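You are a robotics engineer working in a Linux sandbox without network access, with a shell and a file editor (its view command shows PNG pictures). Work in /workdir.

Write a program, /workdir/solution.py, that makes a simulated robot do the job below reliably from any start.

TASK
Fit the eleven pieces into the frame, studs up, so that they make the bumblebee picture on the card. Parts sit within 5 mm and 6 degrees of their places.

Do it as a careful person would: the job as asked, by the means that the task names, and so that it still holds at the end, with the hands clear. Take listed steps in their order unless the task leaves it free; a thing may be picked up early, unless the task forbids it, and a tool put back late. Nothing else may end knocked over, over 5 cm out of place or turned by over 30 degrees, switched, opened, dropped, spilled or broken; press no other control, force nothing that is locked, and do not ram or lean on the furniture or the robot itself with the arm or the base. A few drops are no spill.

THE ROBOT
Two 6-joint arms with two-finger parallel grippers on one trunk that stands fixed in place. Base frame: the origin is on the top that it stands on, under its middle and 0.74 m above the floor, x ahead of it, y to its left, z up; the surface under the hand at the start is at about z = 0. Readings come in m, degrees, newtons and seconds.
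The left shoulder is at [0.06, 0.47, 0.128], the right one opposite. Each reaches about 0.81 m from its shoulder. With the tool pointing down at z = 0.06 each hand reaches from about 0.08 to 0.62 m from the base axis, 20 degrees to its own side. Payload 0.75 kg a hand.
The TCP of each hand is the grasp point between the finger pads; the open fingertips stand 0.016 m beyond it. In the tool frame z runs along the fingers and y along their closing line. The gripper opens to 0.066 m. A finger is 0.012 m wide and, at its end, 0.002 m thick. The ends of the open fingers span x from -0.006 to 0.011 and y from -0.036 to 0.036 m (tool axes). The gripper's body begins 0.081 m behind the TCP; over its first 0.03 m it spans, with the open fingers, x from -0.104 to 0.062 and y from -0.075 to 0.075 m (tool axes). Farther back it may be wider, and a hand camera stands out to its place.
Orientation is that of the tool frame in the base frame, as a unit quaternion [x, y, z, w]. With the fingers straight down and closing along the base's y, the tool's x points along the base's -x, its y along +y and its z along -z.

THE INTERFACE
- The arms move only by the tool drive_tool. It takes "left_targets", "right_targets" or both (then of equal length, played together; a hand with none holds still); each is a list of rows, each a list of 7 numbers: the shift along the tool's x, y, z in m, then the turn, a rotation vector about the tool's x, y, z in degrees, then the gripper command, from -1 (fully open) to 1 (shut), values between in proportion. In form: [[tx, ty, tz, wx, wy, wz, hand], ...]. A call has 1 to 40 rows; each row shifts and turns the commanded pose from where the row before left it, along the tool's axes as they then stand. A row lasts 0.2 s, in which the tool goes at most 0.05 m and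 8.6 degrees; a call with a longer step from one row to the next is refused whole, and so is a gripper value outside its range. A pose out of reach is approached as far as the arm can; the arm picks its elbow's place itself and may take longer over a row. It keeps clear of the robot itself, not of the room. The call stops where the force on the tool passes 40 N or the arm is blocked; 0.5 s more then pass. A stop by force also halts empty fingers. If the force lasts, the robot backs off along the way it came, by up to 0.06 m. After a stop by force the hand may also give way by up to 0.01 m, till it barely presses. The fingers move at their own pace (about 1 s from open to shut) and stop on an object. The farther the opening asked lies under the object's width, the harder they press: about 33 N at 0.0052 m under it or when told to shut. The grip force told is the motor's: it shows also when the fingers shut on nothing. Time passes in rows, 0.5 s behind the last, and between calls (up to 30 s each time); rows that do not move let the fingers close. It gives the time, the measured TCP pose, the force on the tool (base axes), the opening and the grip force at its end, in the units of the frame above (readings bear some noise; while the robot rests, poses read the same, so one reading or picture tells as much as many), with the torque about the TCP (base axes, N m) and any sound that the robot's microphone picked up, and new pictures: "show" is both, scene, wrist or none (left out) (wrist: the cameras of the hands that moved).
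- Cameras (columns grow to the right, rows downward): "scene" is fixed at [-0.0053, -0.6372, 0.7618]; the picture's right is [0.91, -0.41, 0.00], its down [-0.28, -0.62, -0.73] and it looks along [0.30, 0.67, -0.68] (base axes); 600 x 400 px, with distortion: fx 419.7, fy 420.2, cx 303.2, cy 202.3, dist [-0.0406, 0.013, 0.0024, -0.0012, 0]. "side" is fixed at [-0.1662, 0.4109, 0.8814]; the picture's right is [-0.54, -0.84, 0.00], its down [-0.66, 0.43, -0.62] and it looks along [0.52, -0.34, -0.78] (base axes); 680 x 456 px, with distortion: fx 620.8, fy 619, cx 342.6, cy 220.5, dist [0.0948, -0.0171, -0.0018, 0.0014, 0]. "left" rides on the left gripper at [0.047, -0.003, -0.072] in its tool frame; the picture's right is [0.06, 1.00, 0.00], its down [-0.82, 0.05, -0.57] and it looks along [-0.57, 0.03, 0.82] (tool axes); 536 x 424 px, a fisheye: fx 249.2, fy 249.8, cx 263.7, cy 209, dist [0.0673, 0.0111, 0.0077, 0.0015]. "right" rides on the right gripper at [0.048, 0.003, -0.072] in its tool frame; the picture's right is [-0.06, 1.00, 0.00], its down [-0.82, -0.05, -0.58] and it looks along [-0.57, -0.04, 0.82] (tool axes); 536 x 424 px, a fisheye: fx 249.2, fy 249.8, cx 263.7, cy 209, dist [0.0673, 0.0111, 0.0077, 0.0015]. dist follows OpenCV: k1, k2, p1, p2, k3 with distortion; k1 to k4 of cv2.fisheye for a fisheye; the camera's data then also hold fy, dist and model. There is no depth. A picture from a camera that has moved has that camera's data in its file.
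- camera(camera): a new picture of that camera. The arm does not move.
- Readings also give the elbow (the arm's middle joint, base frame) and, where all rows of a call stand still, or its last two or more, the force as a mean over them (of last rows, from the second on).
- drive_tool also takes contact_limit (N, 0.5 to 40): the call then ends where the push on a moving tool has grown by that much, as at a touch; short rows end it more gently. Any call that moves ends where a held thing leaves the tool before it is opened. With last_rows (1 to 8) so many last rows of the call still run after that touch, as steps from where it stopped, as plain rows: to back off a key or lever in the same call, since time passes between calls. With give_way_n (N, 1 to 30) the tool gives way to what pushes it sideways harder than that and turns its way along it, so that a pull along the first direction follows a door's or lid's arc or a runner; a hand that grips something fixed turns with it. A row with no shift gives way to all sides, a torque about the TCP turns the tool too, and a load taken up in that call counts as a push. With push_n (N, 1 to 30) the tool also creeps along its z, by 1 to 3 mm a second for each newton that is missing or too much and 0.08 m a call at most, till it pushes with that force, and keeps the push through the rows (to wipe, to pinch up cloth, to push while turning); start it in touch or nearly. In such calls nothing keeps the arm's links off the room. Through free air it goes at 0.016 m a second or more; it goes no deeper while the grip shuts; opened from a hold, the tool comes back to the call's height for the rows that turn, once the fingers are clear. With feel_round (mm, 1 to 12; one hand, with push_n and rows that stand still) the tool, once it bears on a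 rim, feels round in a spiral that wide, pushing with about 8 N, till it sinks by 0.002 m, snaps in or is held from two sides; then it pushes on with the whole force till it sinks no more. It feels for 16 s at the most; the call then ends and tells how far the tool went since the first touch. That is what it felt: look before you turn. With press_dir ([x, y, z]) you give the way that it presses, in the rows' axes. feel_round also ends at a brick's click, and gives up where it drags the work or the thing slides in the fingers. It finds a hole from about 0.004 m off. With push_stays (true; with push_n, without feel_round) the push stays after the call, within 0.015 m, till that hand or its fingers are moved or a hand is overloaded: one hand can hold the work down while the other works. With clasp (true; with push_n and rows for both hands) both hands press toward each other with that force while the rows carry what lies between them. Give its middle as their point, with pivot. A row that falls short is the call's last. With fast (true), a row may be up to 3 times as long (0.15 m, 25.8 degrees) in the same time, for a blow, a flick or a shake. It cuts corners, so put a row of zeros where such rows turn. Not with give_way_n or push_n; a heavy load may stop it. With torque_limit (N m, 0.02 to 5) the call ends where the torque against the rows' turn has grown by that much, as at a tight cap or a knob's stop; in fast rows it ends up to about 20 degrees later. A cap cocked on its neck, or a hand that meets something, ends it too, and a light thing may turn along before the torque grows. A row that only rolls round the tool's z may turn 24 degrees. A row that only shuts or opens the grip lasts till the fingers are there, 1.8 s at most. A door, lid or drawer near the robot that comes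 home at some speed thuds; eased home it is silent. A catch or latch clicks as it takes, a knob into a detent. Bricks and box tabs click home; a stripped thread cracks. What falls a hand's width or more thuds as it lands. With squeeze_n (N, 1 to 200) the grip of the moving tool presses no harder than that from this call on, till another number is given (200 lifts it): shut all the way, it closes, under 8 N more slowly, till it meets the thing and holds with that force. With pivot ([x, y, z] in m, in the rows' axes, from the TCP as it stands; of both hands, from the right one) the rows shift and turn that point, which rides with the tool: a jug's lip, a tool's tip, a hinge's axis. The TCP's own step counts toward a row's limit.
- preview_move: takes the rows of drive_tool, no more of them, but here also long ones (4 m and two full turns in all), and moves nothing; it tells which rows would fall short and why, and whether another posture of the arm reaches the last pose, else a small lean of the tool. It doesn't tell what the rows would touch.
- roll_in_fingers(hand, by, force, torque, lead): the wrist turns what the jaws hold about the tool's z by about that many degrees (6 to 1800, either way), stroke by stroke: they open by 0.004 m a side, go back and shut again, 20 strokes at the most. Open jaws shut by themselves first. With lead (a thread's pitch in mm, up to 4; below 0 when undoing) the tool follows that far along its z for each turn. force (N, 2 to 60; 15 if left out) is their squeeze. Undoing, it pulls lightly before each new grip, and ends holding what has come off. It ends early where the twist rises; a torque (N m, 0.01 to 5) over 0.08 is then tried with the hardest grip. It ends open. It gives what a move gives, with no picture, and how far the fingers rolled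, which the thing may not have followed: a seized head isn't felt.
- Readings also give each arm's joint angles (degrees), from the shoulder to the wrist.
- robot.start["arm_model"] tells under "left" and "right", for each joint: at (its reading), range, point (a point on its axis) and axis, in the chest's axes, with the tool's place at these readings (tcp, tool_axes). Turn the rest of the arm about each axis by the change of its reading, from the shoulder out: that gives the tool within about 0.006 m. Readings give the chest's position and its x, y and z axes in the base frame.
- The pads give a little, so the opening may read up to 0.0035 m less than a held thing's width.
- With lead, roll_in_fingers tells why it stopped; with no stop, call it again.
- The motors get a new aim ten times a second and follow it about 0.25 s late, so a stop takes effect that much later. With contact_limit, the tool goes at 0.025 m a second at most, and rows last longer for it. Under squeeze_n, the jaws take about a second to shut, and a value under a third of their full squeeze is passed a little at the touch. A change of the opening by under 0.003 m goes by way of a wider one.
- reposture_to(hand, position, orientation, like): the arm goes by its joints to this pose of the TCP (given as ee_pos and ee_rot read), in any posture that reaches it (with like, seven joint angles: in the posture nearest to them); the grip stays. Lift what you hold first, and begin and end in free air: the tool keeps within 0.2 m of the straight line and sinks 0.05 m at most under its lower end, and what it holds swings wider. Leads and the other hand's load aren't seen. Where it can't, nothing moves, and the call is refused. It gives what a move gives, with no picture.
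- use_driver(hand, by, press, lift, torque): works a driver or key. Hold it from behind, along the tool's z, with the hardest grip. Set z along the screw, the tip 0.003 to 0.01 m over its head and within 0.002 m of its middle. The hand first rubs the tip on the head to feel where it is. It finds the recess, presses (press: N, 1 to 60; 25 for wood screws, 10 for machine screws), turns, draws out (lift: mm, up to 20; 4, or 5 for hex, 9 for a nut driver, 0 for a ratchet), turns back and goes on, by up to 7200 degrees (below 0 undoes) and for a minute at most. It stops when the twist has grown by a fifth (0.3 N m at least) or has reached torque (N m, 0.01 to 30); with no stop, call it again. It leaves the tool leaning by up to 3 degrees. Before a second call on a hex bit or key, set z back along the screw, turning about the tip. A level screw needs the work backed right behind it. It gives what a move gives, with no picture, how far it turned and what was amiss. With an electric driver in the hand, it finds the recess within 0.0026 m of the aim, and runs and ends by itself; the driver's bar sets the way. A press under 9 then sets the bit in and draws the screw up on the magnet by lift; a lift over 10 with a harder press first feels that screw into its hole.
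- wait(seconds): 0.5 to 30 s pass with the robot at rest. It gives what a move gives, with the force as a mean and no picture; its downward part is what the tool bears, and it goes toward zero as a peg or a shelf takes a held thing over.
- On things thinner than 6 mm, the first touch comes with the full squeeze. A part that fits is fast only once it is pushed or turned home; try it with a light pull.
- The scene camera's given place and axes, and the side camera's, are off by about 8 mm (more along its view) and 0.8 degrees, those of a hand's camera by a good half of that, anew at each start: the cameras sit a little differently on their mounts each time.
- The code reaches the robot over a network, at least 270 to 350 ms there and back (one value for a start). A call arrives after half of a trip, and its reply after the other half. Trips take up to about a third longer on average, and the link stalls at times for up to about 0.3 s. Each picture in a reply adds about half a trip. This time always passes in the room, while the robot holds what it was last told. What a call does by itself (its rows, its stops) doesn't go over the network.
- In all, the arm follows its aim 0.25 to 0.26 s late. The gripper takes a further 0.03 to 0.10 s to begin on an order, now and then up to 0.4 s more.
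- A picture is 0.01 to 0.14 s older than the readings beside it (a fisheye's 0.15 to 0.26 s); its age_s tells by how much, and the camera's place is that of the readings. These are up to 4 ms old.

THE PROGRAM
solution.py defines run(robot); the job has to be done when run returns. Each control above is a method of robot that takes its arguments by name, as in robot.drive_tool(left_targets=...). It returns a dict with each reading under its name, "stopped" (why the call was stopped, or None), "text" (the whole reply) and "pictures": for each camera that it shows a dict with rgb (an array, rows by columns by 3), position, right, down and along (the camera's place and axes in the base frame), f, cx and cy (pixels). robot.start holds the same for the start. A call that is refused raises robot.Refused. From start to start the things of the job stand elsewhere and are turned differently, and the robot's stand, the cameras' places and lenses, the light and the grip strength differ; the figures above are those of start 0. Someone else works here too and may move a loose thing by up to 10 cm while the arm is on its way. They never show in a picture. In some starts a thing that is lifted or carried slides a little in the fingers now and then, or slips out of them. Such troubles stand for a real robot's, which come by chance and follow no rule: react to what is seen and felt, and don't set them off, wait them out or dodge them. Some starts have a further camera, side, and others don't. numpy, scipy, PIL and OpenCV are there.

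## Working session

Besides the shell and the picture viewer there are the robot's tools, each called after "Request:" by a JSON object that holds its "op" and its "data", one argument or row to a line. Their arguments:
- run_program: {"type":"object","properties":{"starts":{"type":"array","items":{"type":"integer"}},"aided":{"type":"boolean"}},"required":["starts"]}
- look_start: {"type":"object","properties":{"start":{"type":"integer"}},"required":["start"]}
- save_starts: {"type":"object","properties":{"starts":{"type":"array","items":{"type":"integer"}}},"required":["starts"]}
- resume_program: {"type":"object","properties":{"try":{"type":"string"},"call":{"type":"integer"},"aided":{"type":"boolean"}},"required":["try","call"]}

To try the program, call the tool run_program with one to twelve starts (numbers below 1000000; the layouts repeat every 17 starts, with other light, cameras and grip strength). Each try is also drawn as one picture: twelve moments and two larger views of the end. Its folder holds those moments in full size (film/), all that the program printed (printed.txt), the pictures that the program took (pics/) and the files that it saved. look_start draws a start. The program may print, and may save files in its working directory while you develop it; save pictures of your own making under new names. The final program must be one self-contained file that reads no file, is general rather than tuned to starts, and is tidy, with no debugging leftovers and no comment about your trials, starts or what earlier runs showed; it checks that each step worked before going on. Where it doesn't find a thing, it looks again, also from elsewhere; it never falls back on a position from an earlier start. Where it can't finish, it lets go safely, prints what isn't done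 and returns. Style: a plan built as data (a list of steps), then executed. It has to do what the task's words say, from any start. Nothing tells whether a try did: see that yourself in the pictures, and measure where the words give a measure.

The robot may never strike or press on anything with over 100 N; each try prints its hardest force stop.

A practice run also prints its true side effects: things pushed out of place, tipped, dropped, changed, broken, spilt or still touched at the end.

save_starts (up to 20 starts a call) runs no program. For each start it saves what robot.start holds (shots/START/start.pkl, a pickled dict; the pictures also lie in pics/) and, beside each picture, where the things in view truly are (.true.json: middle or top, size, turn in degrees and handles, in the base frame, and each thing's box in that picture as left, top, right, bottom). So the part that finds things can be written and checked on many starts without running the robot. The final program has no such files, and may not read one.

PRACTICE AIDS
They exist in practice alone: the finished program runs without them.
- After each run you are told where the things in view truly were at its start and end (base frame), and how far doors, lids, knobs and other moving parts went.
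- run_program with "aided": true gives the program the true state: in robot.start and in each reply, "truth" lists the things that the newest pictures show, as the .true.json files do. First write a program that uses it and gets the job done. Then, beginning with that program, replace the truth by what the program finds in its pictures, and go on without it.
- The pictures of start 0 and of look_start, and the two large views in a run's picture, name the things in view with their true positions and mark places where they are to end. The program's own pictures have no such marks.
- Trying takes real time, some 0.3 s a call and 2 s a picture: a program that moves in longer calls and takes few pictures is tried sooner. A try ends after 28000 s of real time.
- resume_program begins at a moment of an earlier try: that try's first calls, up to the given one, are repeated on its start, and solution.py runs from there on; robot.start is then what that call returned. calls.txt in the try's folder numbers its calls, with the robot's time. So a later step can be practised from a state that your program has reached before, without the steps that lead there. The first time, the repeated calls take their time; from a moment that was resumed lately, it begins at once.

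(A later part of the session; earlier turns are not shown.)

```bash
cd /workdir && cat src/60_scene.py
```

```text
# ---------------------------------------------------------------- what lies where

JUST_FOUND = doubt(12, 4, 0.3, 5)
LYING = doubt(1.5, 1, 0.3, 1)
STANDING_STILL = doubt(0.2, 0.05, 0.03, 0.08)
IN_FRAME = doubt(0.6, 0.3, 0.4, 0.7)
HELD = doubt(1.5, 1.5, 2, 2)
ANYHOW = doubt(6, 6, 6, 6)
WIDE, NARROW = (14, 8, 4, 2, 0, 0), (4, 2, 0, 0)    # how far edges are looked for in each round, in pixels
FEET = (4, 19, 32)      # heights at which a piece may lie: on the table or board, in the frame, on other pieces
# Shares of a model's edges that must be met: as a rule, for a guessed attitude, and for a body that is unsure.
SHOWING, FAIRLY, PLAINLY = 0.62, 0.72, 0.8
FLAT, ASKEW = 1.5 * DEG, 8 * DEG    # a piece surely lies flat if it leans less, and surely not if it leans more
SHOVED = 115.0          # how far someone may move a thing
LEVEL = 3.5             # a piece is down when no part of its underside is higher than this above the frame's floor


def share_met(counts):
    """The share of a model's edges that were met, marked down where few should show."""
    return counts[1] / max(counts[0], 32)


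class Scene:
    def __init__(self):
        self.pieces = {letter: Body(PieceShape(letter), name=f"{name} piece") for letter, name in NAMES.items()}
        self.frame = Body(FrameShape(), name="frame")
        self.card, self.board = Body(CardShape(), name="card"), Body(BoardShape(), name="board")
        self.bodies = [self.frame, *self.pieces.values()]
        self.unsure = set(self.bodies)      # these must be seen before their poses count
        self.glimpses = {}                  # where something was seen that may be a missing piece

    def known(self):
        return [body for body in self.bodies if body.place is not None]

    def around(self, place, span):
        return [body for body in self.known() if apart(body.world(), place) < span + body.shape.radius]

    def held(self, arm):
        return [piece for piece in self.pieces.values() if piece.parent is arm.hand]

    def home(self, piece):
        return self.frame.place @ pose(piece.shape.home)

    def footprint(self, piece):
        """How far the piece's underside stands out over the rim, and how high it gets above the frame's floor."""
        points = apply(inverse(self.frame.place) @ piece.world(), piece.shape.underside)
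        return (np.abs(points[:, :2]) - INNER).max(), points[:, 2].max() - FLOOR

    def prepare(self, arm, picture):
        arm.expect(picture.read)
        picture.eye = arm.camera.world()
        for outline in finger_outline(picture.opening, FINGER_COVER, 4):
            picture.hide(apply(inverse(arm.camera.place), outline[:, :3]))
        picture.classify()

    def free(self, body, place, others):
        """Whether a piece at this pose leaves the room alone that other bodies fill."""
        if body is self.frame:
            return True
        inside = apply(place, np.insert(body.shape.studs, 2, BODY / 4, 1))
        return all(np.mean(other.shape.gap(apply(inverse(other.world()), inside)) < -1) < 0.15
                   for other in [*others, self.card] if other.place is not None)

    def candidates(self, overhead, body, feet):
        """The poses at which the colours in a picture suit a body best."""
        if body is self.frame:
            spots = spots_within((110, -260), (560, 260), 2)
            tries = overhead.search(body.shape, spots, np.arange(0, 180, 3) * DEG, BOARD_TOP, 4)
            tries += [(score, place @ about(Z, np.pi)) for score, place in tries]
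            if body.place is not None:
                spots = spots_within(body.place[:2, 3] - SHOVED, body.place[:2, 3] + SHOVED, 2)
                tries += overhead.search(body.shape, spots, heading(body.place) + np.arange(-9, 10, 3) * DEG, BOARD_TOP, 2)
        else:
            tries = [entry for foot in feet for entry in overhead.search(
                body.shape, overhead.colourful_spots(foot + BODY), np.arange(0, 360, 7.5) * DEG, foot, 3)]
        return [place for score, place in tries if score > max(0.25, 0.7 * max(entry[0] for entry in tries))]

    def bear_out(self, picture, body, place, scenery):
        """Fits a body from a guessed pose. Gives the pose and how well its edges bear it out, from 0 to 1."""
        trial, camera = Body(body.shape, place, ANYHOW), Body(None, picture.eye)
        riders = [Body(other.shape, other.place, parent=trial) for other in self.bodies if other.parent is body]
        around = [other for other in scenery if norm((other.world() - place)[:3, 3]) < other.shape.radius + 70]
        bodies = [trial, *riders, *around]
        expected, met = fit(picture, camera, bodies, {trial: place}, (6, 4, 2, 0, 0))[:len(riders) + 1].sum(0)
        possible = self.free(body, trial.place, [other for other in scenery if other not in self.unsure])
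        return trial.place, met / max(expected, 50) * (possible and not wrong_face(picture, camera, bodies, trial))

    def find_level(self, overhead, body, feet, scenery=()):
        """Searches a whole picture for a body that lies about level. Gives (merit, share, pose), the best first."""
        picture = overhead.pictures[0]
        found = [self.bear_out(picture, body, place, scenery) for place in self.candidates(overhead, body, feet)]
        found = [(picture.agreement(body.shape.marks, place) * share ** 2, share, place) for place, share in found]
        return sorted((entry for entry in found if entry[0] > self.least_merit(body, entry[2])), key=lambda entry: -entry[0])

    def least_merit(self, body, place):
        """The frame's corners all look alike, so more of it must show unless it lies about as before."""
        as_before = body.place is not None and turned(body.world(), place) < 15 * DEG and apart(body.world(), place) < SHOVED
        return 0.46 if body is self.frame and not as_before else 0.3

    def find_held(self, picture, piece, scenery):
        """The best pose of a piece that has slid or swung between the fingertips, or None."""
        swings = piece.parent.world() @ about(Y, np.arange(-90, 91, 6) * DEG) @ piece.place
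        guesses = [*self.candidates(Overhead([picture]), piece, [piece.world()[2, 3]]), *swings]
        place, share = max((self.bear_out(picture, piece, guess, scenery) for guess in guesses), key=lambda entry: entry[1])
        return place if share > FAIRLY else None

    def find(self, picture, body, scenery):
        """The best pose of a body in a picture, or None. A loose piece may have fallen into any attitude."""
        picture = picture.without([*scenery, self.card])
        if body.parent not in (None, self.frame):
            return self.find_held(picture, body, scenery)
        found = [entry[1:] for entry in self.find_level(Overhead([picture]), body, FEET, scenery)]
        if body is self.frame or found and found[0][0] > 0.9:
            return found[0][1] if found else None
        tumbling = Tumbling(picture, body.shape, [other for other in scenery if other not in self.unsure])
        guesses = tumbling.search(picture.eye[:3, 3] if body.place is None else body.world()[:3, 3])
        for place, share in (self.bear_out(picture, body, guess, scenery) for guess in guesses):
            in_view = picture.sees(picture.project(apply(inverse(picture.eye) @ place, body.shape.skin))).mean()
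            if share * in_view > FAIRLY:
                found.append((share, place))
        if guesses:
            self.glimpses[body] = apply(guesses[0], body.shape.middle)
        found = [(tumbling.gain(place[None])[0] * share ** 2, place) for share, place in found
                 if tumbling.resting(place[None]) > 0.5]
        return max((entry for entry in found if entry[0] > 0), key=lambda entry: entry[0], default=(0, None))[1]

    def match(self, arm, picture, bodies, reaches, starts=()):
        """Fits the hand and the bodies together, leaving out those that fail. Gives the ones that show, with their
        shares, and the ones that fail first, as those may hide others. The frame counts as showing when a piece in it does."""
        arm.expect(picture.read)
        failed, beliefs = [], {link: link.place for body in [arm.hand, *bodies] for link in body.chain()}
        while bodies:
            counts = fit(picture, arm.camera, bodies, beliefs, reaches, [s for s in starts if s[0] in bodies])
            shares = {body: share_met(count) for body, count in zip(bodies, counts)}
            showing = {link: shares[body] for body in sorted(bodies, key=shares.get) for link in body.chain()
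                       if shares[body] > SHOWING and not wrong_face(picture, arm.camera, bodies, body)}
            bad = [body for body, count in zip(bodies, counts) if count[0] >= 32 and body not in showing]
            if showing and not bad:
                arm.correct(picture.read)
                picture.eye = arm.camera.world()
                return {body: showing[body] for body in self.bodies if body in showing}, failed
            for body in beliefs:
                body.place = beliefs[body]
            failed = failed or bad
            bodies = [body for body in bodies if bad and body not in bad]
        return {}, failed

    def observe(self, arm, wanted=()):
        """Takes a picture and brings the map up to date. What is wanted, or is gone from its place by the
        hand, is searched for. Gives the bodies that show."""
        picture = arm.photograph()
        self.prepare(arm, picture)
        near = self.around(arm.hand.place, 110 + arm.hand.place[2, 3])
        seen, failed = self.match(arm, picture, near, WIDE)
        sought = {*wanted} | {*failed} & {*self.around(arm.hand.place, 50)}
        self.unsure -= {body for body, share in seen.items() if share > PLAINLY}
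        self.unsure |= set(failed)
        starts = {}
        for body in self.bodies:
            if (body in self.unsure or body not in seen) and body in sought and body.parent not in starts:
                place = self.find(picture, body, [other for other in near if body not in other.chain()])
                if place is not None:
                    if body.place is None or body.parent is not arm.hand and turned(body.world(), place) > ASKEW:
                        self.enter(body, place)
                    starts[body] = inverse(body.parent.world()) @ place if body.parent else place
        if starts:
            seen = self.match(arm, picture, list(dict.fromkeys([*near, *starts])), NARROW, starts.items())[0]
        seen = [body for body in seen if body not in self.unsure or body in (*wanted, *starts)]
        for body in seen:
            self.unsure.discard(body)
            if body is self.frame:
                body.doubt = STANDING_STILL
            elif body.parent is not arm.hand:
                in_frame = self.frame.place is not None and max(self.footprint(body)) < LEVEL and slant(body.world()) < 1
                body.attach(*((self.frame, IN_FRAME) if in_frame else (None, LYING if slant(body.world()) < FLAT else HELD)))
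        return seen

    def enter(self, body, place):
        """Puts a body on the map anew."""
        self.unsure.add(body)
        if body is self.frame:
            body.place, body.doubt = flat(*place[:2, 3], BOARD_TOP, heading(place)), JUST_FOUND * [1, 1, 0.02, 0.1, 0.1, 1]
        elif slant(place) < ASKEW:
            body.parent, body.place, body.doubt = None, flat(*place[:3, 3], heading(place)), JUST_FOUND
        else:
            body.parent, body.place, body.doubt = None, place, ANYHOW

    def sightings(self, shots):
        """What pictures from high up show, as far as they agree: (merit, body, arm, readings, pose from the hand)."""
        found = []
        for arm, picture in shots:
            self.prepare(arm, picture)
            overhead = Overhead([picture])
            found += [(merit, place, body, arm, picture) for body in self.bodies
                      for merit, _, place in self.find_level(overhead, body, FEET[:1])[:1]]
        found.sort(key=lambda entry: -entry[0])
        best = {body: place for _, place, body, *_ in found[::-1]}
        for merit, place, body, arm, picture in found:
            if apart(place, best[body]) < 90 and abs(wrap(heading(place) - heading(best[body]))) < 20 * DEG:
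                yield merit, body, arm, picture.read, arm.camera.place @ inverse(picture.eye) @ place

    def survey(self, arms, shots):
        """Maps everything from pictures taken high up, and learns how both arms differ from their readings."""
        sightings = list(self.sightings(shots))
        if not sightings:
            raise Trouble("neither the frame nor a piece can be seen")
        merits, bodies, seers, reads, from_hand = map(np.array, zip(*sightings))
        same = (bodies[:, None] == bodies) * merits ** 4
        same /= same.sum(1, keepdims=True)

        def placed(errors):
            tips = [arm.forward(reads + error) for arm, error in zip(arms, errors.reshape(-1, 6))]
            places = np.where((seers == arms[0])[:, None, None], *tips) @ from_hand
            means = np.einsum("ab,bij->aij", same, places)
            feet = np.where(bodies == self.frame, BOARD_TOP, np.clip(means[:, 2, 3], 0, BOARD_TOP))
            return pose(np.c_[means[:, :2, 3], feet]) @ about(Z, heading(means)), places

        def misfit(errors):
            misses = between(*placed(errors)) / doubt(3, 3, 2, 1) * merits[:, None]
            usual = [np.linalg.cholesky(np.linalg.inv(arm.covariance)).T @ error
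                     for arm, error in zip(arms, errors.reshape(-1, 6))]
            return np.r_[misses.ravel(), np.ravel(usual)]

        errors = least_squares(misfit, np.zeros(6 * len(arms)), loss="soft_l1", x_scale=DEG).x
        for arm, error in zip(arms, errors.reshape(-1, 6)):
            arm.error, arm.covariance = error, arm.covariance / 30
        for arm, picture in shots:
            picture.eye = arm.forward(picture.read + arm.error) @ arm.camera.place
        overhead = Overhead([picture for _, picture in shots])
        for body, low, high, stride, spread in ((self.board, (130, -150), (480, 150), 2, 20),
                                                (self.card, (300, -200), (700, 200), 1, 30)):
            yaws = np.arange(-90 - spread, -90 + spread, 1.5) * DEG
            body.place = overhead.search(body.shape, spots_within(low, high, stride), yaws, 0)[0][1]
        for body, place in zip(bodies, placed(errors)[0]):
            if body.place is None and self.free(body, place, self.known()):
                self.enter(body, place)
                self.unsure.discard(body)
```

```bash
cd /workdir && cat src/80_job.py
```

```text
# ---------------------------------------------------------------- doing the job

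# Fingertips for looking over the table (x, y toward the arm's own side, z) and the hand's tilt in degrees.
SURVEY_VIEWS = [(170, 300, 270, -12), (290, 280, 270, 2), (410, 320, 240, 14), (300, 90, 220, 12)]
FURTHER_VIEWS = [(520, 330, 170, 20), (430, 110, 170, 22), (170, 90, 200, 0), (110, 250, 170, -15), (330, 480, 220, 0)]
CLOSE_VIEWS = [(0, 5), (115, 18), (-115, 18), (0, 25)]      # the hand's spin and tilt over a spot, in degrees
PARKED = (260, 450, 200, 0)
# Tolerances of a move: sideways, height, tilt and yaw.
ROUGH = np.array([2.0, 2.0, 1.5 * DEG, 1.5 * DEG])
GRIPPING = np.array([1.2, 0.8, 1.2 * DEG, 1.2 * DEG])
FITTING = np.array([0.7, 1.2, 0.8 * DEG, 0.5 * DEG])
# How far a piece may lie from its home (shift, turn) while later ones can still push it there, and in the end.
MEANWHILE, FINALLY = (5.5, 5 * DEG), (4.3, 5 * DEG)
# Heights of a piece's underside over the frame's floor: above the other pieces, and between them but above the rim.
HOVER, SLIDE = BODY + STUD + 4, 12.5
OFF_THE_RIM = 1.2
ATTEMPTS, PATIENCE = 12, 30     # steps for one piece, and failed steps in all


def view_pose(arm, x, y, z, tilt_deg):
    return pose((x, np.copysign(y, arm.shoulder[1, 3]), z), (0, -tilt_deg * DEG, 0)) @ DOWN


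def succeeds(action, *arguments):
    try:
        action(*arguments)
    except Trouble as trouble:
        print(f"Trouble: {trouble}.")
        return False
    return True


class Job:
    def __init__(self, robot):
        self.arms = [Arm(robot, side) for side in ("right", "left")]
        self.scene = Scene()
        self.planner = Planner(self.scene, self.arms)
        self.parked = set()
        self.attempts = {}      # left for each piece whose turn has come
        self.patience = PATIENCE
        self.shunned = {piece: [] for piece in self.scene.pieces.values()}

    # ---- moving and looking

    def rise(self, arm):
        """Up to travelling height, the first bit with care."""
        if self.planner.headroom(arm, arm.tip()) < -25:
            arm.reach(within_reach(arm, lifted(arm.tip(), 20)), ROUGH, tries=1)
        height = -self.planner.headroom(arm, arm.tip())
        if height > 8:
            arm.follow(within_reach(arm, raised(arm.tip(), height))[None])

    def move(self, arm, goal, opening):
        self.rise(arm)
        arm.opening = opening
        arm.follow(self.planner.route(arm, within_reach(arm, goal)))

    def park(self, arm):
        if arm not in self.parked:
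            self.move(arm, view_pose(arm, *PARKED), WIDEST)
            self.parked.add(arm)

    def travel(self, arm, goal, opening):
        for other in self.arms:
            if other is not arm:
                self.park(other)
        self.parked.discard(arm)
        self.move(arm, goal, opening)

    def look(self, arm, *wanted):
        seen = self.scene.observe(arm, wanted)
        for body in wanted:
            if body not in seen:
                raise Trouble(f"the {body.name} does not show")

    def close_views(self, spot):
        """Arms and poses that look at a spot from several sides."""
        for spin, tilt in CLOSE_VIEWS:
            options = []
            for arm in self.arms:
                bearing = arm.to_polar(pose(spot))[0]
                tip = flat(*spot[:2], 25, bearing + spin * DEG) @ about(Y, -tilt * DEG) @ pose(100 * Z) @ DOWN
                detour = norm((within_reach(arm, tip) - tip)[:3, 3])
                if detour < 150 and self.planner.can_look(arm, tip):
                    options.append((detour + 40 * (arm in self.parked), arm, tip))
            if options:
                yield min(options, key=lambda option: option[0])[1:]

    def locate(self, body):
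        """Looks for a body where it was last, then from farther off, and closer wherever it may have been glimpsed."""
        views = [(arm, view_pose(arm, *view)) for arm in self.arms for view in SURVEY_VIEWS + FURTHER_VIEWS]
        views, spots = [view for view in views if self.planner.can_look(*view)], []
        if body.place is not None:
            spots = [apply(body.world(), body.shape.middle)]
            views = [*self.close_views(spots[0]), *sorted(views, key=lambda view: norm(view[1][:2, 3] - spots[0][:2]))]
        while views:
            arm, tip = views.pop(0)
            self.travel(arm, tip, WIDEST)
            if body in self.scene.observe(arm, [body]):
                return True
            glimpse = self.scene.glimpses.pop(body, None)
            if glimpse is not None and len(spots) < 4 and all(norm((glimpse - spot)[:2]) > 30 for spot in spots):
                spots.append(glimpse)
                views[:0] = self.close_views(glimpse)
        return False

    def look_again(self, arm, piece, planned):
        """Makes sure that the piece still lies about where a plan has it."""
        self.look(arm, piece)
        if norm(between(planned, piece.world())[:3]) > 15 or turned(planned, piece.world()) > 12 * DEG:
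            raise Trouble(f"the {piece.name} is not where it was seen before")

    # ---- handling one piece

    def pick(self, piece, grip):
        arm, planned = grip.arm, piece.world()
        self.travel(arm, raised(planned @ grip.grasp, LOOKOUT), grip.opening)
        for height, tolerances, tries in ((15, ROUGH, 2), (0, GRIPPING, 4)):
            self.look_again(arm, piece, planned)
            tip = piece.world() @ grip.grasp
            if self.planner.finger_gap(piece, tip, grip.opening) < -0.5:
                raise Trouble(f"the fingers have no room beside the {piece.name}")
            arm.reach(lifted(tip, height), tolerances, tries=tries)
        arm.grip(0)
        if not grip.width - 6 < arm.width < grip.width + 3:
            raise Trouble(f"the fingers missed the {piece.name}")
        piece.attach(arm.hand, HELD)
        self.rise(arm)
        self.check_hold(piece, grip)

    def check_hold(self, piece, grip, *others):
        self.look(grip.arm, piece, *others)
        if turned(grip.grasp, inverse(piece.place)) > 15 * DEG:
            raise Trouble(f"the {piece.name} has turned in the fingers")

    def watch(self, piece, grip):
        """Looks at the held piece and the frame. Neither may have moved far."""
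        frame, before = self.scene.frame, self.scene.frame.place
        self.check_hold(piece, grip, frame)
        if apart(frame.place, before) > 15:
            raise Trouble("the frame has moved")

    def steer(self, piece, grip, goal, tolerances):
        """Brings the held piece to a pose in the frame's axes, checking by eye."""
        frame = self.scene.frame
        for _ in range(3):
            grip.arm.reach(frame.place @ goal, tolerances, piece.place)
            self.watch(piece, grip)
            if np.all(np.abs(between(frame.place @ goal, piece.world())) < 1.4 * np.repeat(tolerances, [2, 1, 2, 1])):
                return

    def insert(self, piece, grip):
        """Sinks the piece beside its neighbours, slides it up to them and lowers it as far as the fingers allow."""
        arm, scene, frame, shape = grip.arm, self.scene, self.scene.frame, piece.shape
        at_rim = np.sign(shape.home[:2]) * (np.abs(shape.home[:2]) + shape.half > INNER - 2)
        aim = pose(shape.home - np.r_[OFF_THE_RIM * at_rim, 0])
        for _ in range(3):
            above = raised(frame.place @ aim @ inverse(piece.place), LOOKOUT)
            self.travel(arm, above, 0)
            self.check_hold(piece, grip, frame)
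            if apart(frame.place @ aim @ inverse(piece.place), above) < 20:
                break
        for _ in range(4):
            entry, room = self.planner.entry(piece, frame.place @ aim)
            entry = inverse(frame.place) @ entry
            self.steer(piece, grip, raised(entry, HOVER), FITTING * [np.clip(room / 2.5, 0.5, 1.5), 1, 1, 1])
            arm.reach(frame.place @ raised(entry, SLIDE), ROUGH * [1, 0.7, 1, 1], piece.place, 2)
            if room < 2 or scene.footprint(piece)[1] > BODY - 1:
                self.watch(piece, grip)
                if scene.footprint(piece)[1] > BODY - 1:
                    continue
            self.steer(piece, grip, raised(aim, SLIDE), FITTING)
            if scene.footprint(piece)[0] > -0.3:
                continue
            tip = frame.place @ aim @ inverse(piece.place)
            level = min(max(self.planner.release_height(piece, tip[None], grip.width)[0], 1), SLIDE)
            if level < SLIDE - 3:
                arm.reach(frame.place @ raised(aim, level), ROUGH, piece.place, 2)
            if scene.footprint(piece)[1] < level + 4:
                return self.release(arm, piece, scene.home(piece)[2, 3])
        raise Trouble(f"the {piece.name} does not go in")

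    def set_down(self, piece, arm, rest=None):
        if rest is None:
            cost, rest = self.planner.nearest_rest(arm, piece, inverse(piece.place), arm.width)
            if not np.isfinite(cost):
                raise Trouble(f"there is no room to set the {piece.name} down")
        self.travel(arm, raised(rest @ inverse(piece.place), LOOKOUT), 0)
        self.scene.observe(arm)
        if self.planner.room_to_lie(piece, rest) < 3:
            raise Trouble(f"something is in the way of the {piece.name}")
        for height in (10, 1):
            arm.reach(raised(rest, height), ROUGH, piece.place, 2)
        self.release(arm, piece, piece.shape.foot(rest))

    def release(self, arm, piece, foot):
        """Opens the fingers and lifts them clear. The piece is taken to lie below where it hung, at the height of foot."""
        if piece.parent is arm.hand:
            place = piece.world()
            piece.parent, piece.place, piece.doubt = None, flat(*place[:2, 3], foot, heading(place)), LYING
        self.scene.unsure.add(piece)
        if arm.opening == 0:
            arm.grip(arm.width + 2 * TIGHT_ROOM + 1)
        self.rise(arm)

    def give_up(self, piece, grip):
        """Frees the hand: a piece that it still holds is set down in a clear spot."""
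        arm = grip.arm
        if arm.holds():
            succeeds(arm.grip, 0)
        for _ in range(3):
            if piece.parent is arm.hand and arm.holds():
                succeeds(self.set_down, piece, arm)
        self.release(arm, piece, BOARD_TOP)

    def carry(self, piece, grip):
        """Takes the piece one stage on: home, or to a rest where it can be gripped better."""
        try:
            self.pick(piece, grip)
            if grip.rest is None:
                self.insert(piece, grip)
            else:
                self.set_down(piece, grip.arm, grip.rest)
        except Trouble:
            self.shunned[piece].append(grip.grasp)
            self.give_up(piece, grip)
            raise
        self.scene.observe(grip.arm, [piece])

    def nudge(self, piece):
        arm, start, stroke = self.planner.choose_nudge(piece)
        planned = piece.world()
        self.travel(arm, raised(start, LOOKOUT), WIDEST)
        self.look_again(arm, piece, planned)
        start = pose((piece.world() - planned)[:3, 3]) @ start
        self.scene.unsure.add(piece)
        arm.grip(NEARLY_SHUT)
        for tip in (raised(start, 15), start, pose(stroke) @ start, pose(0.7 * stroke) @ start):
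            arm.reach(tip, GRIPPING, tries=2)
        self.rise(arm)

    def advance(self, piece, limits):
        """Looks for the piece if need be, and does the next thing that brings it nearer to its home."""
        for body in (piece, self.scene.frame):
            if body in self.scene.unsure and not self.locate(body):
                self.attempts[piece] //= 4
                raise Trouble(f"the {body.name} is nowhere to be seen")
        if self.seated(piece, limits):
            return
        leaning, shunned = slant(piece.world()), self.shunned[piece]
        grip = self.planner.choose_grip(piece, shunned) if leaning < STEEP else None
        if grip is None and leaning > ASKEW:
            grip = self.planner.choose_righting(piece, shunned)
        if grip:
            self.carry(piece, grip)
        else:
            self.nudge(piece)

    def seated(self, piece, limits):
        if piece in self.scene.unsure or piece.parent is not self.scene.frame:
            return False
        return norm((piece.place[:3, 3] - piece.shape.home)[:2]) < limits[0] and abs(heading(piece.place)) < limits[1]

    def settle(self, limits):
        """Works on the pieces whose turn has come, the topmost first, till all are seated or given up."""
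        scene = self.scene
        while self.patience and (wrong := [piece for piece, left in self.attempts.items()
                                           if left and not self.seated(piece, limits)]):
            piece = max(wrong, key=lambda piece: np.inf if piece in scene.unsure else piece.world()[2, 3])
            self.attempts[piece] -= 1
            if not succeeds(self.advance, piece, limits):
                self.patience -= 1
                scene.unsure |= {piece, scene.frame}

    # ---- the steps of the plan

    def wake(self):
        for arm in self.arms:
            succeeds(arm.take_command)

    def survey(self):
        """Looks over the table with both hands, finds how their cameras sit, and maps what lies there."""
        shots = []
        for arm in self.arms:
            pictures = []
            for views in (SURVEY_VIEWS, FURTHER_VIEWS[2:]):
                for view in views:
                    self.travel(arm, view_pose(arm, *view), WIDEST)
                    pictures.append(arm.photograph())
                mount, quality = fit_mount(pictures, arm.camera.place)
                if quality > 0.7:
                    break
            else:
                raise Trouble(f"the {arm.side} camera does not show its fingers")
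            arm.camera.place = mount
            shots += [(arm, picture) for picture in pictures]
        self.scene.survey(self.arms, shots)

    def find_missing(self):
        for body in self.scene.bodies:
            if body.place is None:
                self.locate(body)
        if self.scene.frame.place is None:
            raise Trouble("there is no frame to fill")

    def fit_in(self, letter):
        self.attempts[self.scene.pieces[letter]] = ATTEMPTS
        self.settle(MEANWHILE)

    def inspect(self):
        """Looks at every piece once more and puts right what is not in its place."""
        self.scene.unsure |= set(self.attempts)
        self.attempts = dict.fromkeys(self.attempts, ATTEMPTS // 3)
        self.settle(FINALLY)

    def clear_away(self):
        for arm in self.arms:
            if not succeeds(self.park, arm):
                succeeds(self.park, arm)

    def report(self):
        wrong = [piece.name for piece in self.scene.pieces.values() if not self.seated(piece, FINALLY)]
        print(f"Not done: not seen in place: {', '.join(wrong)}." if wrong else "All eleven pieces lie in their places.")


# In this order every piece can be slid up to its neighbours from a free side.
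PLAN = [(Job.wake,), (Job.survey,), (Job.find_missing,), *((Job.fit_in, letter) for letter in "NPOBMTGLSCH"),
        (Job.inspect,)]


def run(robot):
    job = Job(robot)
    for step, *arguments in PLAN:
        if not any(succeeds(step, job, *arguments) for _ in range(2)):
            break
    job.clear_away()
    job.report()
```

```bash
cd /workdir && cat src/70_plan.py
```

```text
# ---------------------------------------------------------------- choosing grasps and ways

GRASP_DEPTH = 5.0
PICK_ROOM, TIGHT_ROOM = 9.0, 4.0        # how far each finger stands off the piece, as a rule and at the least
NEARLY_SHUT = 2.0                       # the opening for nudging
LOOKOUT = 60.0                          # fingertips above the grasp, for looking and travelling
TALLEST = 36.0                          # nothing that lies flat reaches higher
LONGEST = 578.0                         # from shoulder to wrist
JOINT_LOW, JOINT_HIGH = np.array([[-165, -90, 30, -110, 22, -166], [165, 66, 165, 110, 120, 166]]) * DEG
SETTING_DOWN = 5.0                      # the cost of a stop on the way, where the piece is gripped anew
STEEP = 30 * DEG                        # a piece that leans more is set right before it is taken home
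FINGER_CORNERS = np.array([(x, y, -z) for z in (0, 4, 8, 16, 28) for x in (-5 - 0.36 * z, 0, 5 + 0.17 * z)
                           for y in (0.1 * z, 1.3 + 0.53 * z)])
BODY_CORNERS = np.array([*itertools.product((-107, -25, 59), (-75, 0, 75), (-97, -128))], float)
GRIPPER_CORNERS = np.r_[BODY_CORNERS, [(0, -45, -30), (0, 45, -30), (-50, 0, -215), (50, 0, -215), (0, -50, -215), (0, 50, -215)]]


class Grip(NamedTuple):
    arm: Arm
    grasp: np.ndarray           # the hand's pose in the piece's axes
    width: float
    opening: float
    rest: np.ndarray | None     # where the piece is set down if it does not go straight home


def finger_points(tips, openings):
    right = FINGER_CORNERS + np.multiply.outer(openings, Y / 2)[..., None, :]
    return apply(tips, np.concatenate([right, right * [1, -1, 1]], -2))


def spans(shape):
    """Where the fingers can span a piece from side to side: the pose of an upright hand at half height, and the width."""
    for axis in (0, 1):
        lines = np.pad(np.moveaxis(shape.cells, axis, 1), ((0, 1), (1, 1))).astype(int)
        runs = [set(zip(np.flatnonzero(np.diff(line) > 0), np.flatnonzero(np.diff(line) < 0))) for line in lines]
        for k, (start, end) in ((k, run) for k, line in enumerate(runs) for run in line if run[1] - run[0] <= 2):
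            for along, flip in itertools.product((k + 0.5, k + 1) if (start, end) in runs[k + 1] else (k + 0.5,), (0, np.pi)):
                spot = np.array([(start + end) / 2, along])[::1 - 2 * axis] * CELL - shape.half
                yield flat(*spot, BODY / 2, flip + (1 - axis) * np.pi / 2) @ DOWN, (end - start) * CELL - 2 * INSET


def lever_cost(shape, grasp):
    """Grows with the piece's pull to turn between the fingertips."""
    return (norm(apply(inverse(grasp), np.r_[shape.studs.mean(0), BODY / 2])[::2]) / 16) ** 2


def top_grasps(shape):
    """The ways to pinch a piece at its top: the hand's pose in the piece's axes, the width, and how awkward it is."""
    for (span, width), tilt in itertools.product(spans(shape), range(-30, 31, 10)):
        for lean in (0, -12, 12) if width < CELL else (0,):
            cost = lever_cost(shape, span) + (tilt / 24) ** 2 + (min(tilt, 0) / 24) ** 2 + abs(lean) / 2
            yield raised(span, BODY / 2 - GRASP_DEPTH) @ about(X, lean * DEG) @ about(Y, tilt * DEG), width, cost


def all_grasps(shape):
    """The same for pinches from any direction, across the piece's width or across its thickness."""
    faces = [(flat(*(cell + 0.5) * CELL - shape.half, (BODY + STUD) / 2, 0) @ about(X, side * DEG), BODY + STUD)
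             for cell in np.argwhere(shape.cells) for side in (-90, 90)]
    for (span, width), angle, depth in itertools.product([*spans(shape), *faces], np.arange(0, 360, 15) * DEG, (7, 3.5)):
        thickness = CELL if width == BODY + STUD else BODY
        to_edge = 1 / max(abs(np.sin(angle)) / (CELL - 2 * INSET), abs(np.cos(angle)) / thickness) / 2
        grasp = span @ about(Y, angle) @ pose((depth - to_edge) * Z)
        if shape.gap(finger_points(grasp, width + 2 * TIGHT_ROOM)).min() > 1:
            between_fingers = -apply(inverse(grasp), shape.corners)[:, 2].min()
            yield grasp, width, lever_cost(shape, grasp) / 2 + (between_fingers / 20) ** 2 + 3 * (depth < GRASP_DEPTH)


def landings(shape, grasp, width):
    """The poses nearest to studs up in which a piece so held can touch the plane z = 0 with the hand clear of it,
    and their costs. Let go in one of them, it falls flat or at least on to its side."""
    axis = np.cross(Z, grasp[:3, 2]) + 1e-9
    slants = np.arange(0, 181, 5) * DEG
    turns = about(axis / norm(axis), slants)
    pivots = shape.corners[apply(turns, shape.corners)[..., 2].argmin(1)]
    places = pose(pivots * [1, 1, 0]) @ turns @ pose(-pivots)
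    fingers = finger_points(places @ grasp, width + 3 * TIGHT_ROOM)[..., 2].min(1)
    body = apply(places @ grasp, BODY_CORNERS)[..., 2].min(1)
    chosen = np.flatnonzero((fingers > 1) & (body + BOARD_TOP > TALLEST + 2))[:10:3]
    return places[chosen], slants[chosen] / (10 * DEG) + (slants[chosen] / (25 * DEG)) ** 2


def lifted(tip, height):
    """A hand's pose drawn up between its fingers, so that they brush nothing that lies between them."""
    up = Z - tip[:3, 1] * tip[2, 1]
    return pose(up * height / max(up[2], 0.4)) @ tip


def within_reach(arm, tips):
    """The same poses, drawn toward the shoulder as far as the arm's length demands."""
    wrist = (tips @ inverse(HAND) - arm.shoulder)[..., :3, 3]
    excess = 1 - np.sqrt(LONGEST ** 2 - wrist[..., 2:] ** 2) / norm(wrist[..., :2])[..., None]
    return pose(-wrist * [1, 1, 0] * np.maximum(excess, 0)) @ tips


class Planner:
    def __init__(self, scene, arms):
        self.scene, self.arms = scene, arms

    def clearance(self, tips):
        """How far the gripper keeps from the card, the mast and the arms' feet."""
        points = apply(tips, GRIPPER_CORNERS)
        gaps = [norm(points[..., :2]) - 55] + [norm((points - arm.shoulder[:3, 3])[..., :2]) - 90 for arm in self.arms]
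        if self.scene.card.place is not None:
            gaps.append(self.scene.card.shape.gap(apply(inverse(self.scene.card.place), points)))
        return np.min(gaps, (0, -1))

    def allowed(self, arm, tips):
        joints = arm.solve(tips) - arm.error
        return ((joints > JOINT_LOW) & (joints < JOINT_HIGH)).all(-1) & (apply(tips, BODY_CORNERS)[..., 2] > TALLEST).all(-1)

    def can_look(self, arm, tip):
        tip = within_reach(arm, tip)
        return self.allowed(arm, tip) and self.clearance(tip) > 15

    def headroom(self, arm, tips):
        """How far above travelling height the hand is at these poses, with all that it holds."""
        feet = [piece.shape.foot(tips @ piece.place) for piece in self.scene.held(arm)]
        return np.min([tips[..., 2, 3] - BODY + GRASP_DEPTH, *feet], 0) - BOARD_TOP - LOOKOUT

    def strain(self, arm, tips):
        """The cost of working at each of these poses; infinite where the arm cannot."""
        stretch = arm.stretch(raised(tips, 15))
        costs = np.where(stretch < LONGEST, np.maximum((stretch - 500) / 50, 0) ** 2, np.inf)
        near, above = tips[stretch < LONGEST], within_reach(arm, raised(tips[stretch < LONGEST], LOOKOUT))
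        if len(near):
            room = np.minimum(self.clearance(near), self.clearance(above))
            fine = self.allowed(arm, near) & self.allowed(arm, above) & (room > 0)
            costs[stretch < LONGEST] += np.where(fine, np.maximum((30 - room) / 8, 0) ** 2, np.inf)
        return costs

    def gap(self, points, piece):
        """How far points keep from the frame and all other pieces, studs included."""
        gaps = np.full(points.shape[:-1], 50.0)
        for body in self.scene.known():
            near = norm(points - apply(body.world(), body.shape.middle)) < body.shape.radius + 15
            if body is not piece and near.any():
                local = apply(inverse(body.world()), points[near]) - STUD * Z
                gaps[near] = np.minimum(gaps[near], body.shape.gap(local))
        return gaps

    def finger_gap(self, piece, tips, openings):
        return self.gap(finger_points(tips, openings), piece).min(-1)

    def release_height(self, piece, tips, widths):
        """How far above these poses the fingers must stay to open without meeting anything."""
        lifts = np.arange(0, 14.1, 0.5)
        heights = np.full(len(tips), lifts[-1])
        for lift in lifts[::-1]:
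            gaps = [self.finger_gap(piece, raised(tips, lift), widths + room) for room in (0, 2 * TIGHT_ROOM)]
            heights[np.minimum(*gaps) > 1.2] = lift
        return heights

    def room_to_lie(self, piece, places):
        return self.gap(apply(places, piece.shape.underside[::3]) + 14 * Z, piece).min(-1)

    def rests(self, piece):
        """Poses where the piece could be set down, level and clear of everything."""
        spots = spots_within((90, -250), (430, 250), 10)
        places = (pose(np.insert(spots, 2, 0, 1))[:, None] @ about(Z, np.arange(0, 360, 30) * DEG)).reshape(-1, 4, 4)
        outline = apply(places, piece.shape.underside[::3])
        beyond = (np.abs(apply(inverse(self.scene.board.place), outline)[..., :2]) - BOARD).max(-1)
        on_board = beyond.max(1) < -BOARD_RIM - 8
        clear = (self.room_to_lie(piece, places) > 14) & (norm(outline[..., :2]).min(1) > 75)
        return (pose(np.outer(on_board, BOARD_TOP * Z)) @ places)[clear & (on_board | (beyond.min(1) > 8))]

    def nearest_rest(self, arm, piece, grasp, width):
        """The cost of setting the piece down from this grasp, as nearly studs up as can be, and the pose for it."""
        places, slanting = landings(piece.shape, grasp, width)
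        rests = self.rests(piece)[:, None] @ places
        costs = self.strain(arm, rests @ grasp) + slanting + apart(rests, piece.world()) / 100
        return (costs.min(), rests.reshape(-1, 4, 4)[costs.argmin()]) if costs.size else (np.inf, None)

    def picking(self, piece, grasps, widths, costs, shunned):
        """The cost of picking the piece up, for each arm and grasp, and the opening to come with."""
        tips, openings = piece.world() @ grasps, widths + 2 * np.array([[PICK_ROOM], [TIGHT_ROOM]])
        gaps = np.array([self.finger_gap(piece, tips, opening) for opening in openings])
        aground = finger_points(tips, openings[0])[..., 2].min(-1) < piece.shape.foot(piece.world()) + 2
        crowding = np.where((gaps > 0.5) & ~aground, np.maximum(3 - gaps, 0), np.inf) + [[0], [5]]
        costs = costs + crowding.min(0)
        for grasp in shunned:
            costs += 1.5 * (norm((grasps - grasp)[:, :3, 3]) < 4) * (grasps[:, :3, 0] @ grasp[:3, 0] > 0.7)
        return np.array([costs + self.strain(arm, tips) for arm in self.arms]), np.choose(crowding.argmin(0), openings)

    def choose_righting(self, piece, shunned):
        """The best grip for laying a fallen piece down studs up, or nearer to that; None if there is none."""
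        grasps, widths, costs = map(np.array, zip(*all_grasps(piece.shape)))
        leaning = np.arcsin(np.abs((piece.world() @ grasps)[:, 2, 1]))
        first, openings = self.picking(piece, grasps, widths, costs + (leaning / (20 * DEG)) ** 2, shunned)
        hopeful = sorted((first[arm, k] + landings(piece.shape, grasps[k], widths[k])[1].min(initial=np.inf), arm, k)
                         for arm, k in np.argwhere(np.isfinite(first)))
        best = np.inf, None
        for least, arm, k in hopeful[:12]:
            if least < best[0]:
                cost, rest = self.nearest_rest(self.arms[arm], piece, grasps[k], widths[k])
                if first[arm, k] + cost < best[0]:
                    best = first[arm, k] + cost, Grip(self.arms[arm], grasps[k], widths[k], openings[k], rest)
        return best[1]

    def choose_grip(self, piece, shunned):
        """The best grip, or None. It takes the piece home if it serves well at both ends, else to a rest on the way."""
        grasps, widths, costs = map(np.array, zip(*top_grasps(piece.shape)))
        first, openings = self.picking(piece, grasps, widths, costs, shunned)
        home = self.scene.home(piece)
        fitting = costs + self.release_height(piece, home @ grasps, widths) / 6 + 50 * (np.abs(grasps[:, 2, 1]) > 0.1)
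        last = np.array([fitting + 2 * self.strain(arm, home @ grasps) for arm in self.arms])
        totals, rests = (first + last - costs)[None], []
        if totals.min() > first.min() + last.min() + SETTING_DOWN:
            rests = self.rests(piece)
            stopping = np.stack([self.strain(arm, rests[:, None] @ grasps) for arm in self.arms], 1)
            onward = (stopping + last).min((1, 2)) + SETTING_DOWN
            totals = np.r_[totals, first + stopping + onward[:, None, None]]
        if not np.isfinite(totals.min()):
            return None
        stop, arm, k = np.unravel_index(totals.argmin(), totals.shape)
        return Grip(self.arms[arm], grasps[k], widths[k], openings[k], [None, *rests][stop])

    def choose_nudge(self, piece):
        """An arm, a pose beside the piece for its shut fingers, and the stroke that shoves the piece toward home."""
        place, home, options = piece.world(), self.scene.home(piece), []
        for (edge, inward), arm in itertools.product(piece.shape.sides(), self.arms):
            spot, bearing = apply(place, edge), np.arctan2(*(place[:2, :3] @ inward)[::-1])
            course, outward = about(Z, bearing)[:3, 0], (spot - arm.shoulder[:3, 3]) * [1, 1, 0]
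            gain = min((apply(home, edge) - spot) @ course, 25)
            if gain > 1:
                depths, tilts, flips = np.mgrid[3:14:2, 0:31:15, -90:91:180].reshape(3, -1)
                turns = about(np.cross(outward, Z) / norm(outward), tilts * DEG) @ about(Z, bearing + flips * DEG) @ DOWN
                starts, stroke = pose(spot - 14 * course - np.outer(depths, Z)) @ turns, (gain + 11.5) * course
                gaps = [self.finger_gap(piece, pose(share * stroke) @ starts, NEARLY_SHUT) for share in (0, 0.5, 1)]
                own = piece.shape.gap(apply(inverse(place), finger_points(starts, NEARLY_SHUT))).min(1)
                costs = self.strain(arm, starts) + tilts / 15 + np.abs(depths - 6) / 4 - gain
                costs[(np.min(gaps, 0) < 1.2) | (own < 1.5)] = np.inf
                options.append((costs.min(), arm, starts[costs.argmin()], stroke))
        cost, *nudge = min(options, key=lambda option: option[0], default=(np.inf,))
        if not np.isfinite(cost):
            raise Trouble(f"no hand can grip or nudge the {piece.name} where it lies")
        return nudge

    def route(self, arm, goal):
        """Poses from the hand's place to the goal, swinging about the shoulder and drawn in where that is safer."""
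        ends = np.array([arm.to_polar(arm.tip()), arm.to_polar(goal)])
        rolls = np.array([arm.read[5], arm.solve(goal)[5]])
        ends[:, 5] = rolls + wrap(ends[:, 5] - rolls)
        best = None
        for radius in (700, 520, 450, 380, 300):
            inner = np.minimum(ends, [np.inf, radius, np.inf, np.inf, np.inf, np.inf])
            corners, polar = [ends[0], *inner, ends[1]], [ends[0]]
            for a, b in zip(corners, corners[1:]):
                pace = [32 / max(a[1], b[1]), 32, 32, 6 * DEG, 6 * DEG, 7 * DEG]
                polar += list(np.linspace(a, b, int(np.ceil(np.abs((b - a) / pace).max())) + 1)[1:])
            tips = arm.from_polar(np.array(polar))
            tips = within_reach(arm, pose(np.outer(np.maximum(-15 - self.headroom(arm, tips), 0), Z)) @ tips)
            room = np.minimum(self.clearance(tips), 30) - 100 * ~self.allowed(arm, tips)
            shortfall = np.maximum(min(room[0], room[-1]) - 4 - room, 0).sum()
            if best is None or shortfall < best[0]:
                best = shortfall, tips
        return best[1][1:]

    def entry(self, piece, home):
        """The pose beside its home at which a piece sinks past its neighbours with most room."""
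        shifts = np.insert(np.mgrid[-9:9.1:0.33, -9:9.1:0.33].reshape(2, -1).T, 2, 0, 1)
        outline = np.r_[piece.shape.underside, piece.shape.corners * [1, 1, 0]] + (RIM + STUD - FLOOR + 4) * Z
        room = self.gap(apply(home, outline + shifts[:, None]), piece).min(1)
        best = (np.minimum(room, 3.5) - 0.05 * norm(shifts)).argmax()
        return home @ pose(shifts[best]), room[best]
```

```bash
cd /workdir && cat tracer.py replay.py; ls runs | tail -15
```

```text
"""development wrapper: runs src with logging and optional staged drops"""
from dev import *
import dev, traceback, os
CAP=1900; REAL=3600; T0=time.time(); LOG=[]; TR={}; STATE={'t':0}; FAULTS={}
def K(b): return LET.get(b.name[:-6],'F')
def say(*a): print('%6.1f'%STATE['t'],*a,file=STATE['out'],flush=True)
_call=Arm.call
def call(a,control,**k):
    r=_call(a,control,**k); STATE['t']=r.get('time',STATE['t']); STATE['reply']=r
    if r.get('sound'): say('    sound',r['sound'])
    if STATE['t']>CAP or time.time()-T0>REAL: say('CAP'); raise KeyboardInterrupt
    return r
Arm.call=call
_photo=Arm.photograph
def photograph(a):
    p=_photo(a); r=STATE['reply']; STATE['picture']=p; p.counts={}
    p.truth=truth_places(r.get('truth') or []); TR.update(p.truth); STATE['n']=STATE.get('n',0)+1
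    S=STATE['job'].scene
    LOG.append(dict(tag='pic',n=STATE['n'],side=a.side,pic=p.data,read=p.read,width=a.width,truth=p.truth,raw=r.get('truth'),error=a.error,cov=a.covariance,last=a.last_seen,mount=a.camera.place,card=S.card.place,board=S.board.place,unsure=[K(b) for b in S.unsure],
        bodies={K(b):(b.place,b.doubt,'hand' if b.parent is a.hand else 'F' if b.parent is S.frame else None) for b in S.bodies}))
    return p
Arm.photograph=photograph
_fit=dev.fit
def fit_(picture,camera,bodies,*a):
    c=_fit(picture,camera,bodies,*a)
    if camera.parent: picture.counts=dict(zip(bodies,c))
    return c
dev.fit=fit_
_obs=Scene.observe
def observe(S,a,wanted=()):
    t=time.time(); e0=a.tip(); LOG_n=len(LOG); seen=_obs(S,a,wanted); p=STATE['picture']; LOG[LOG_n]['wanted']=[K(b) for b in wanted]
    txt=' '.join('%s%s%d/%d'%(K(b),'' if b in seen else '!',c[1],c[0]) for b,c in p.counts.items() if c[0]>0)
    extra=''
    for b in wanted:
        if b is not S.frame and b in seen and S.frame.place is not None:
            off=between(S.home(b),b.world()); off[3:]/=DEG
            if norm(off[:2])<40:
                extra+=' off %s'%off.round(1)
                if K(b) in p.truth and 'F' in TR: o=between(TR['F']@pose(b.shape.home),p.truth[K(b)]); extra+=' true %s'%np.r_[o[:3],o[5]/DEG].round(1)
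            if b.parent is a.hand and 'grasp' in STATE: o=between(STATE['grasp'],inverse(b.place)); o[3:]/=DEG; extra+=' held %s'%o.round(1)
        tr=[r for r in STATE['reply'].get('truth') or [] if r['name'].startswith(b.name[:-6]+' mos')]
        tr=(np.array(tr[0]['centre'])*1e3,tr[0].get('tilt',0)) if tr else None
        if b not in seen: extra+=' MISSING %s'%K(b)+(' true %s tilt %d'%tr if tr else '')+(' glimpse %s'%S.glimpses[b].round(0) if b in S.glimpses else '')
        elif b.parent is not a.hand and b is not S.frame and (slant(b.world())>ASKEW or tr and tr[1]>8):
            extra+=' FALLEN %s at %s slant %.0f'%(K(b),apply(b.world(),b.shape.middle).round(0),slant(b.world())/DEG)+(' true %s tilt %d'%tr if tr else '')
    say('  look#%d'%STATE['n'],a.side[0],txt,'hand moved %s'%(a.tip()-e0)[:3,3].round(1),extra,'%.1fs'%(time.time()-t))
    try:
        os.makedirs('ov',exist_ok=True); cv2.imwrite('ov/%03d.jpg'%STATE['n'],overlay(p,a.camera,[b for b in S.known() if b in p.counts or b in wanted],1.2,text='#%d '%STATE['n']+txt))
    except Exception as e: say('overlay',e)
    return seen
Scene.observe=observe
_shift=Arm.shift_joints
def shift(a,change,**k):
    b,c0=a.read,a.command; d=_shift(a,change,**k); STATE['shifts']=STATE.get('shifts',0)+1
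    LOG.append(dict(tag='shift',side=a.side,before=b,c0=c0,change=change,after=a.read,c1=a.command,force=STATE['reply'][a.side+'_contact_force'],width=a.width)); return d
Arm.shift_joints=shift
_reach=Arm.reach
def reach(a,goal,tol,rider=np.eye(4),tries=4):
    n=STATE.get('shifts',0); _reach(a,goal,tol,rider,tries); o=between(pose(goal[:3,3]),a.tip()@rider@inverse(goal)@pose(goal[:3,3])); o[3:]/=DEG
    say('    reach z%.0f: %d steps, miss %s'%(goal[2,3],STATE.get('shifts',0)-n,o.round(1)))
Arm.reach=reach
_choose=Planner.choose_grip
def choose(P,piece,shunned):
    G=_choose(P,piece,shunned)
    if G is None: say('NOGRIP',K(piece),show(piece.world()).round(0)); return G
    g=STATE['grasp']=G.grasp; STATE['piece']=piece; tip=(piece.world()@g)[None]
    say('PLAN',K(piece),G.arm.side,'w%d'%G.width,'at',g[:2,3],'tilt %.0f lean %.0f'%(np.arcsin(g[2,0])/DEG,np.arcsin(g[2,1])/DEG),'cost %.1f'%P.strain(G.arm,tip)[0],'open %d card %.0f from'%(G.opening,P.clearance(tip)[0]),show(piece.world()).round(0),'home' if G.rest is None else show(G.rest))
    return G
Planner.choose_grip=choose
_cr=Planner.choose_righting
def cr(P,piece,shunned):
    t=time.time(); G=_cr(P,piece,shunned)
    if G is None: say('NORIGHTING',K(piece),show(piece.world()).round(0)); return G
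    STATE['grasp']=G.grasp; STATE['piece']=piece; tip=piece.world()@G.grasp; end=G.rest@G.grasp
    say('RIGHT',K(piece),G.arm.side,'w%.0f open %.0f at %s hand slant %.0f lean %.0f z %.0f from %s | rest %s hand slant %.0f lean %.0f z %.0f'%(G.width,G.opening,G.grasp[:3,3].round(0),180-slant(tip)/DEG,np.arcsin(tip[2,1])/DEG,tip[2,3],show(piece.world()).round(0),show(G.rest).round(0),180-slant(end)/DEG,np.arcsin(end[2,1])/DEG,end[2,3]),'%.1fs'%(time.time()-t))
    return G
Planner.choose_righting=cr
_cn=Planner.choose_nudge
def cn(P,piece):
    arm,start,stroke=_cn(P,piece); say('NUDGE',K(piece),arm.side,'start in piece',(inverse(piece.world())@start)[:3,3].round(1),'slant %.0f'%show(start)[4],'stroke',stroke.round(1)); return arm,start,stroke
Planner.choose_nudge=cn
_entry=Planner.entry
def entry(P,piece,home):
    e,room=_entry(P,piece,home); say('    entry',between(home,e)[:2].round(1),'room %.1f'%room); return e,room
Planner.entry=entry
_grip=Arm.grip
def grip(a,o): _grip(a,o); say('    grip %.0f -> %.1f'%(o,a.width),STATE['reply'].get(a.side+'_gripper_force'))
Arm.grip=grip
def tinit(s,m): Exception.__init__(s,m); say('TROUBLE',m)
Trouble.__init__=tinit
_J=Job.__init__
def jinit(j,robot): _J(j,robot); STATE['job']=j
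Job.__init__=jinit
_insp=Job.inspect
def inspect(j): say('INSPECT'); _insp(j)
# ---- staged drops: FAULTS[letter] = ('route', share) | ('at', dx, dy, z, yaw)
def let_fall(a,commands=None):
    a.opening=min(a.width+5,WIDEST); a.drive(commands if commands is not None else [a.command]*3); a.opening=0.001; a.drive([a.command]); a.opening=0
    raise Trouble('staged drop')
_follow=Arm.follow
def follow(a,tips):
    p=STATE.get('piece'); f=p and p.parent is a.hand and len(tips)>3 and FAULTS.get(K(p))
    if f and f[0]=='route':
        del FAULTS[K(p)]; C=[g-a.friction.lag(g,0) for g in a.solve(tips)-a.error]; n=max(1,min(len(C)-2,int(f[1]*len(C))))
        a.drive(C[:n]); let_fall(a,C[n:n+3])
    _follow(a,tips)
Arm.follow=follow
_steer=Job.steer
def steer(j,p,g,goal,tol):
    f=FAULTS.get(K(p)); a=g.arm
    if f and f[0]=='at':
        del FAULTS[K(p)]; _steer(j,p,g,pose(p.shape.home)@flat(f[1],f[2],max(f[3],HOVER),f[4]*DEG),ROUGH)
        if f[3]<HOVER: a.reach(j.scene.home(p)@flat(f[1],f[2],f[3],f[4]*DEG),ROUGH,p.place,2)
        let_fall(a)
    _steer(j,p,g,goal,tol)
_insert=Job.insert
def insert(j,p,g):
    f=FAULTS.get(K(p)); a=g.arm
    if f and f[0]=='shove':
        del FAULTS[K(p)]; j.scene.frame.place=pose((f[1],f[2],0))@j.scene.frame.place; say('SHOVE',f)
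    if f and f[0]=='tumble':
        # ('tumble', share of the way home, tilt, spin, height)
        del FAULTS[K(p)]; goal=j.scene.home(p)@g.grasp; spot=(a.tip()*(1-f[1])+goal*f[1])[:3,3]
        bearing=a.to_polar(pose(spot))[0]
        for tilt in range(f[2],0,-10):
            tip=flat(spot[0],spot[1],f[4],bearing)@about(Y,-tilt*DEG)@DOWN@about(Z,f[3]*DEG)
            if j.planner.can_look(a,tip): j.travel(a,tip,0); say('TUMBLE',K(p),tilt,show(p.world()).round(0)); let_fall(a)
    _insert(j,p,g)
Job.insert=insert
Job.steer=steer
def main(robot,plan=None,faults=None):
    STATE['out']=open('trace.txt','w'); LOG.append(dict(tag='start',start=robot.start))
    if plan is not None: PLAN[:]=plan
    PLAN[:]=[(inspect,) if s[0] is _insp else s for s in PLAN]
    if faults: FAULTS.update(faults(int(os.getcwd().split('start')[-1]))); say('FAULTS',FAULTS)
    try: dev.run(robot)
    except BaseException: traceback.print_exc(file=sys.stdout)
    finally:
        pickle.dump(LOG,open('log.pkl','wb')); j=STATE['job']; S=j.scene
        print('t=%.0f'%STATE['t'],'pics',STATE.get('n'))
        say('END',*['%s%s'%(k,np.r_[between(pose(p.shape.home),p.place)[:3],heading(p.place)/DEG].round(1)) for k,p in S.pieces.items() if p.parent is S.frame])
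from dev import *
import os
def KK(b): return LET.get(b.name[:-6],'F')
def load(run): return pickle.load(open(f'/workdir/runs/{run}/log.pkl','rb'))
def restore(log,n):
    """scene, arm and picture as they were just before look n"""
    e=[e for e in log if e['tag']=='pic' and e['n']==n][0]
    class R: start=log[0]['start']
    a=Arm(R,e['side']); a.read=e['read']; a.error=e['error']; a.covariance=e['cov']; a.last_seen=e['last']; a.camera.place=e['mount']; a.width=e['width']; a.hand.place=a.tip()
    S=Scene(); S.card.place=e['card']; S.board.place=e['board']
    for b in S.bodies:
        b.place,b.doubt,par=e['bodies'][KK(b)]; b.parent={'hand':a.hand,'F':S.frame,None:None}[par]
    S.unsure={b for b in S.bodies if KK(b) in e.get('unsure','')}
    def photo():
        p=S.picture=Picture(e['pic'],e['read'],e['width']); p.truth=e['truth']; return p
    a.photograph=photo
    return S,a,e
def relook(log,n,wanted=None):
    S,a,e=restore(log,n); W=[b for b in S.bodies if KK(b) in (wanted or e.get('wanted',[]))]
    seen=S.observe(a,W); return S,a,S.picture,seen
if __name__=='__main__':
    log=load(sys.argv[1]); ims=[]
    for n in map(int,sys.argv[3:]):
        S,a,p,seen=relook(log,n); ims.append(overlay(p,a.camera,S.known(),float(sys.argv[2]),text=str(n)+' '+''.join(map(KK,seen))))
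    mont(ims,min(len(ims),max(1,int(3/float(sys.argv[2])))),'view/a.png')
013_start109
013_start110
013_start111
015_start200
015_start201
015_start202
015_start203
015_start204
015_start205
015_start206
015_start207
015_start208
015_start209
015_start210
015_start211
```

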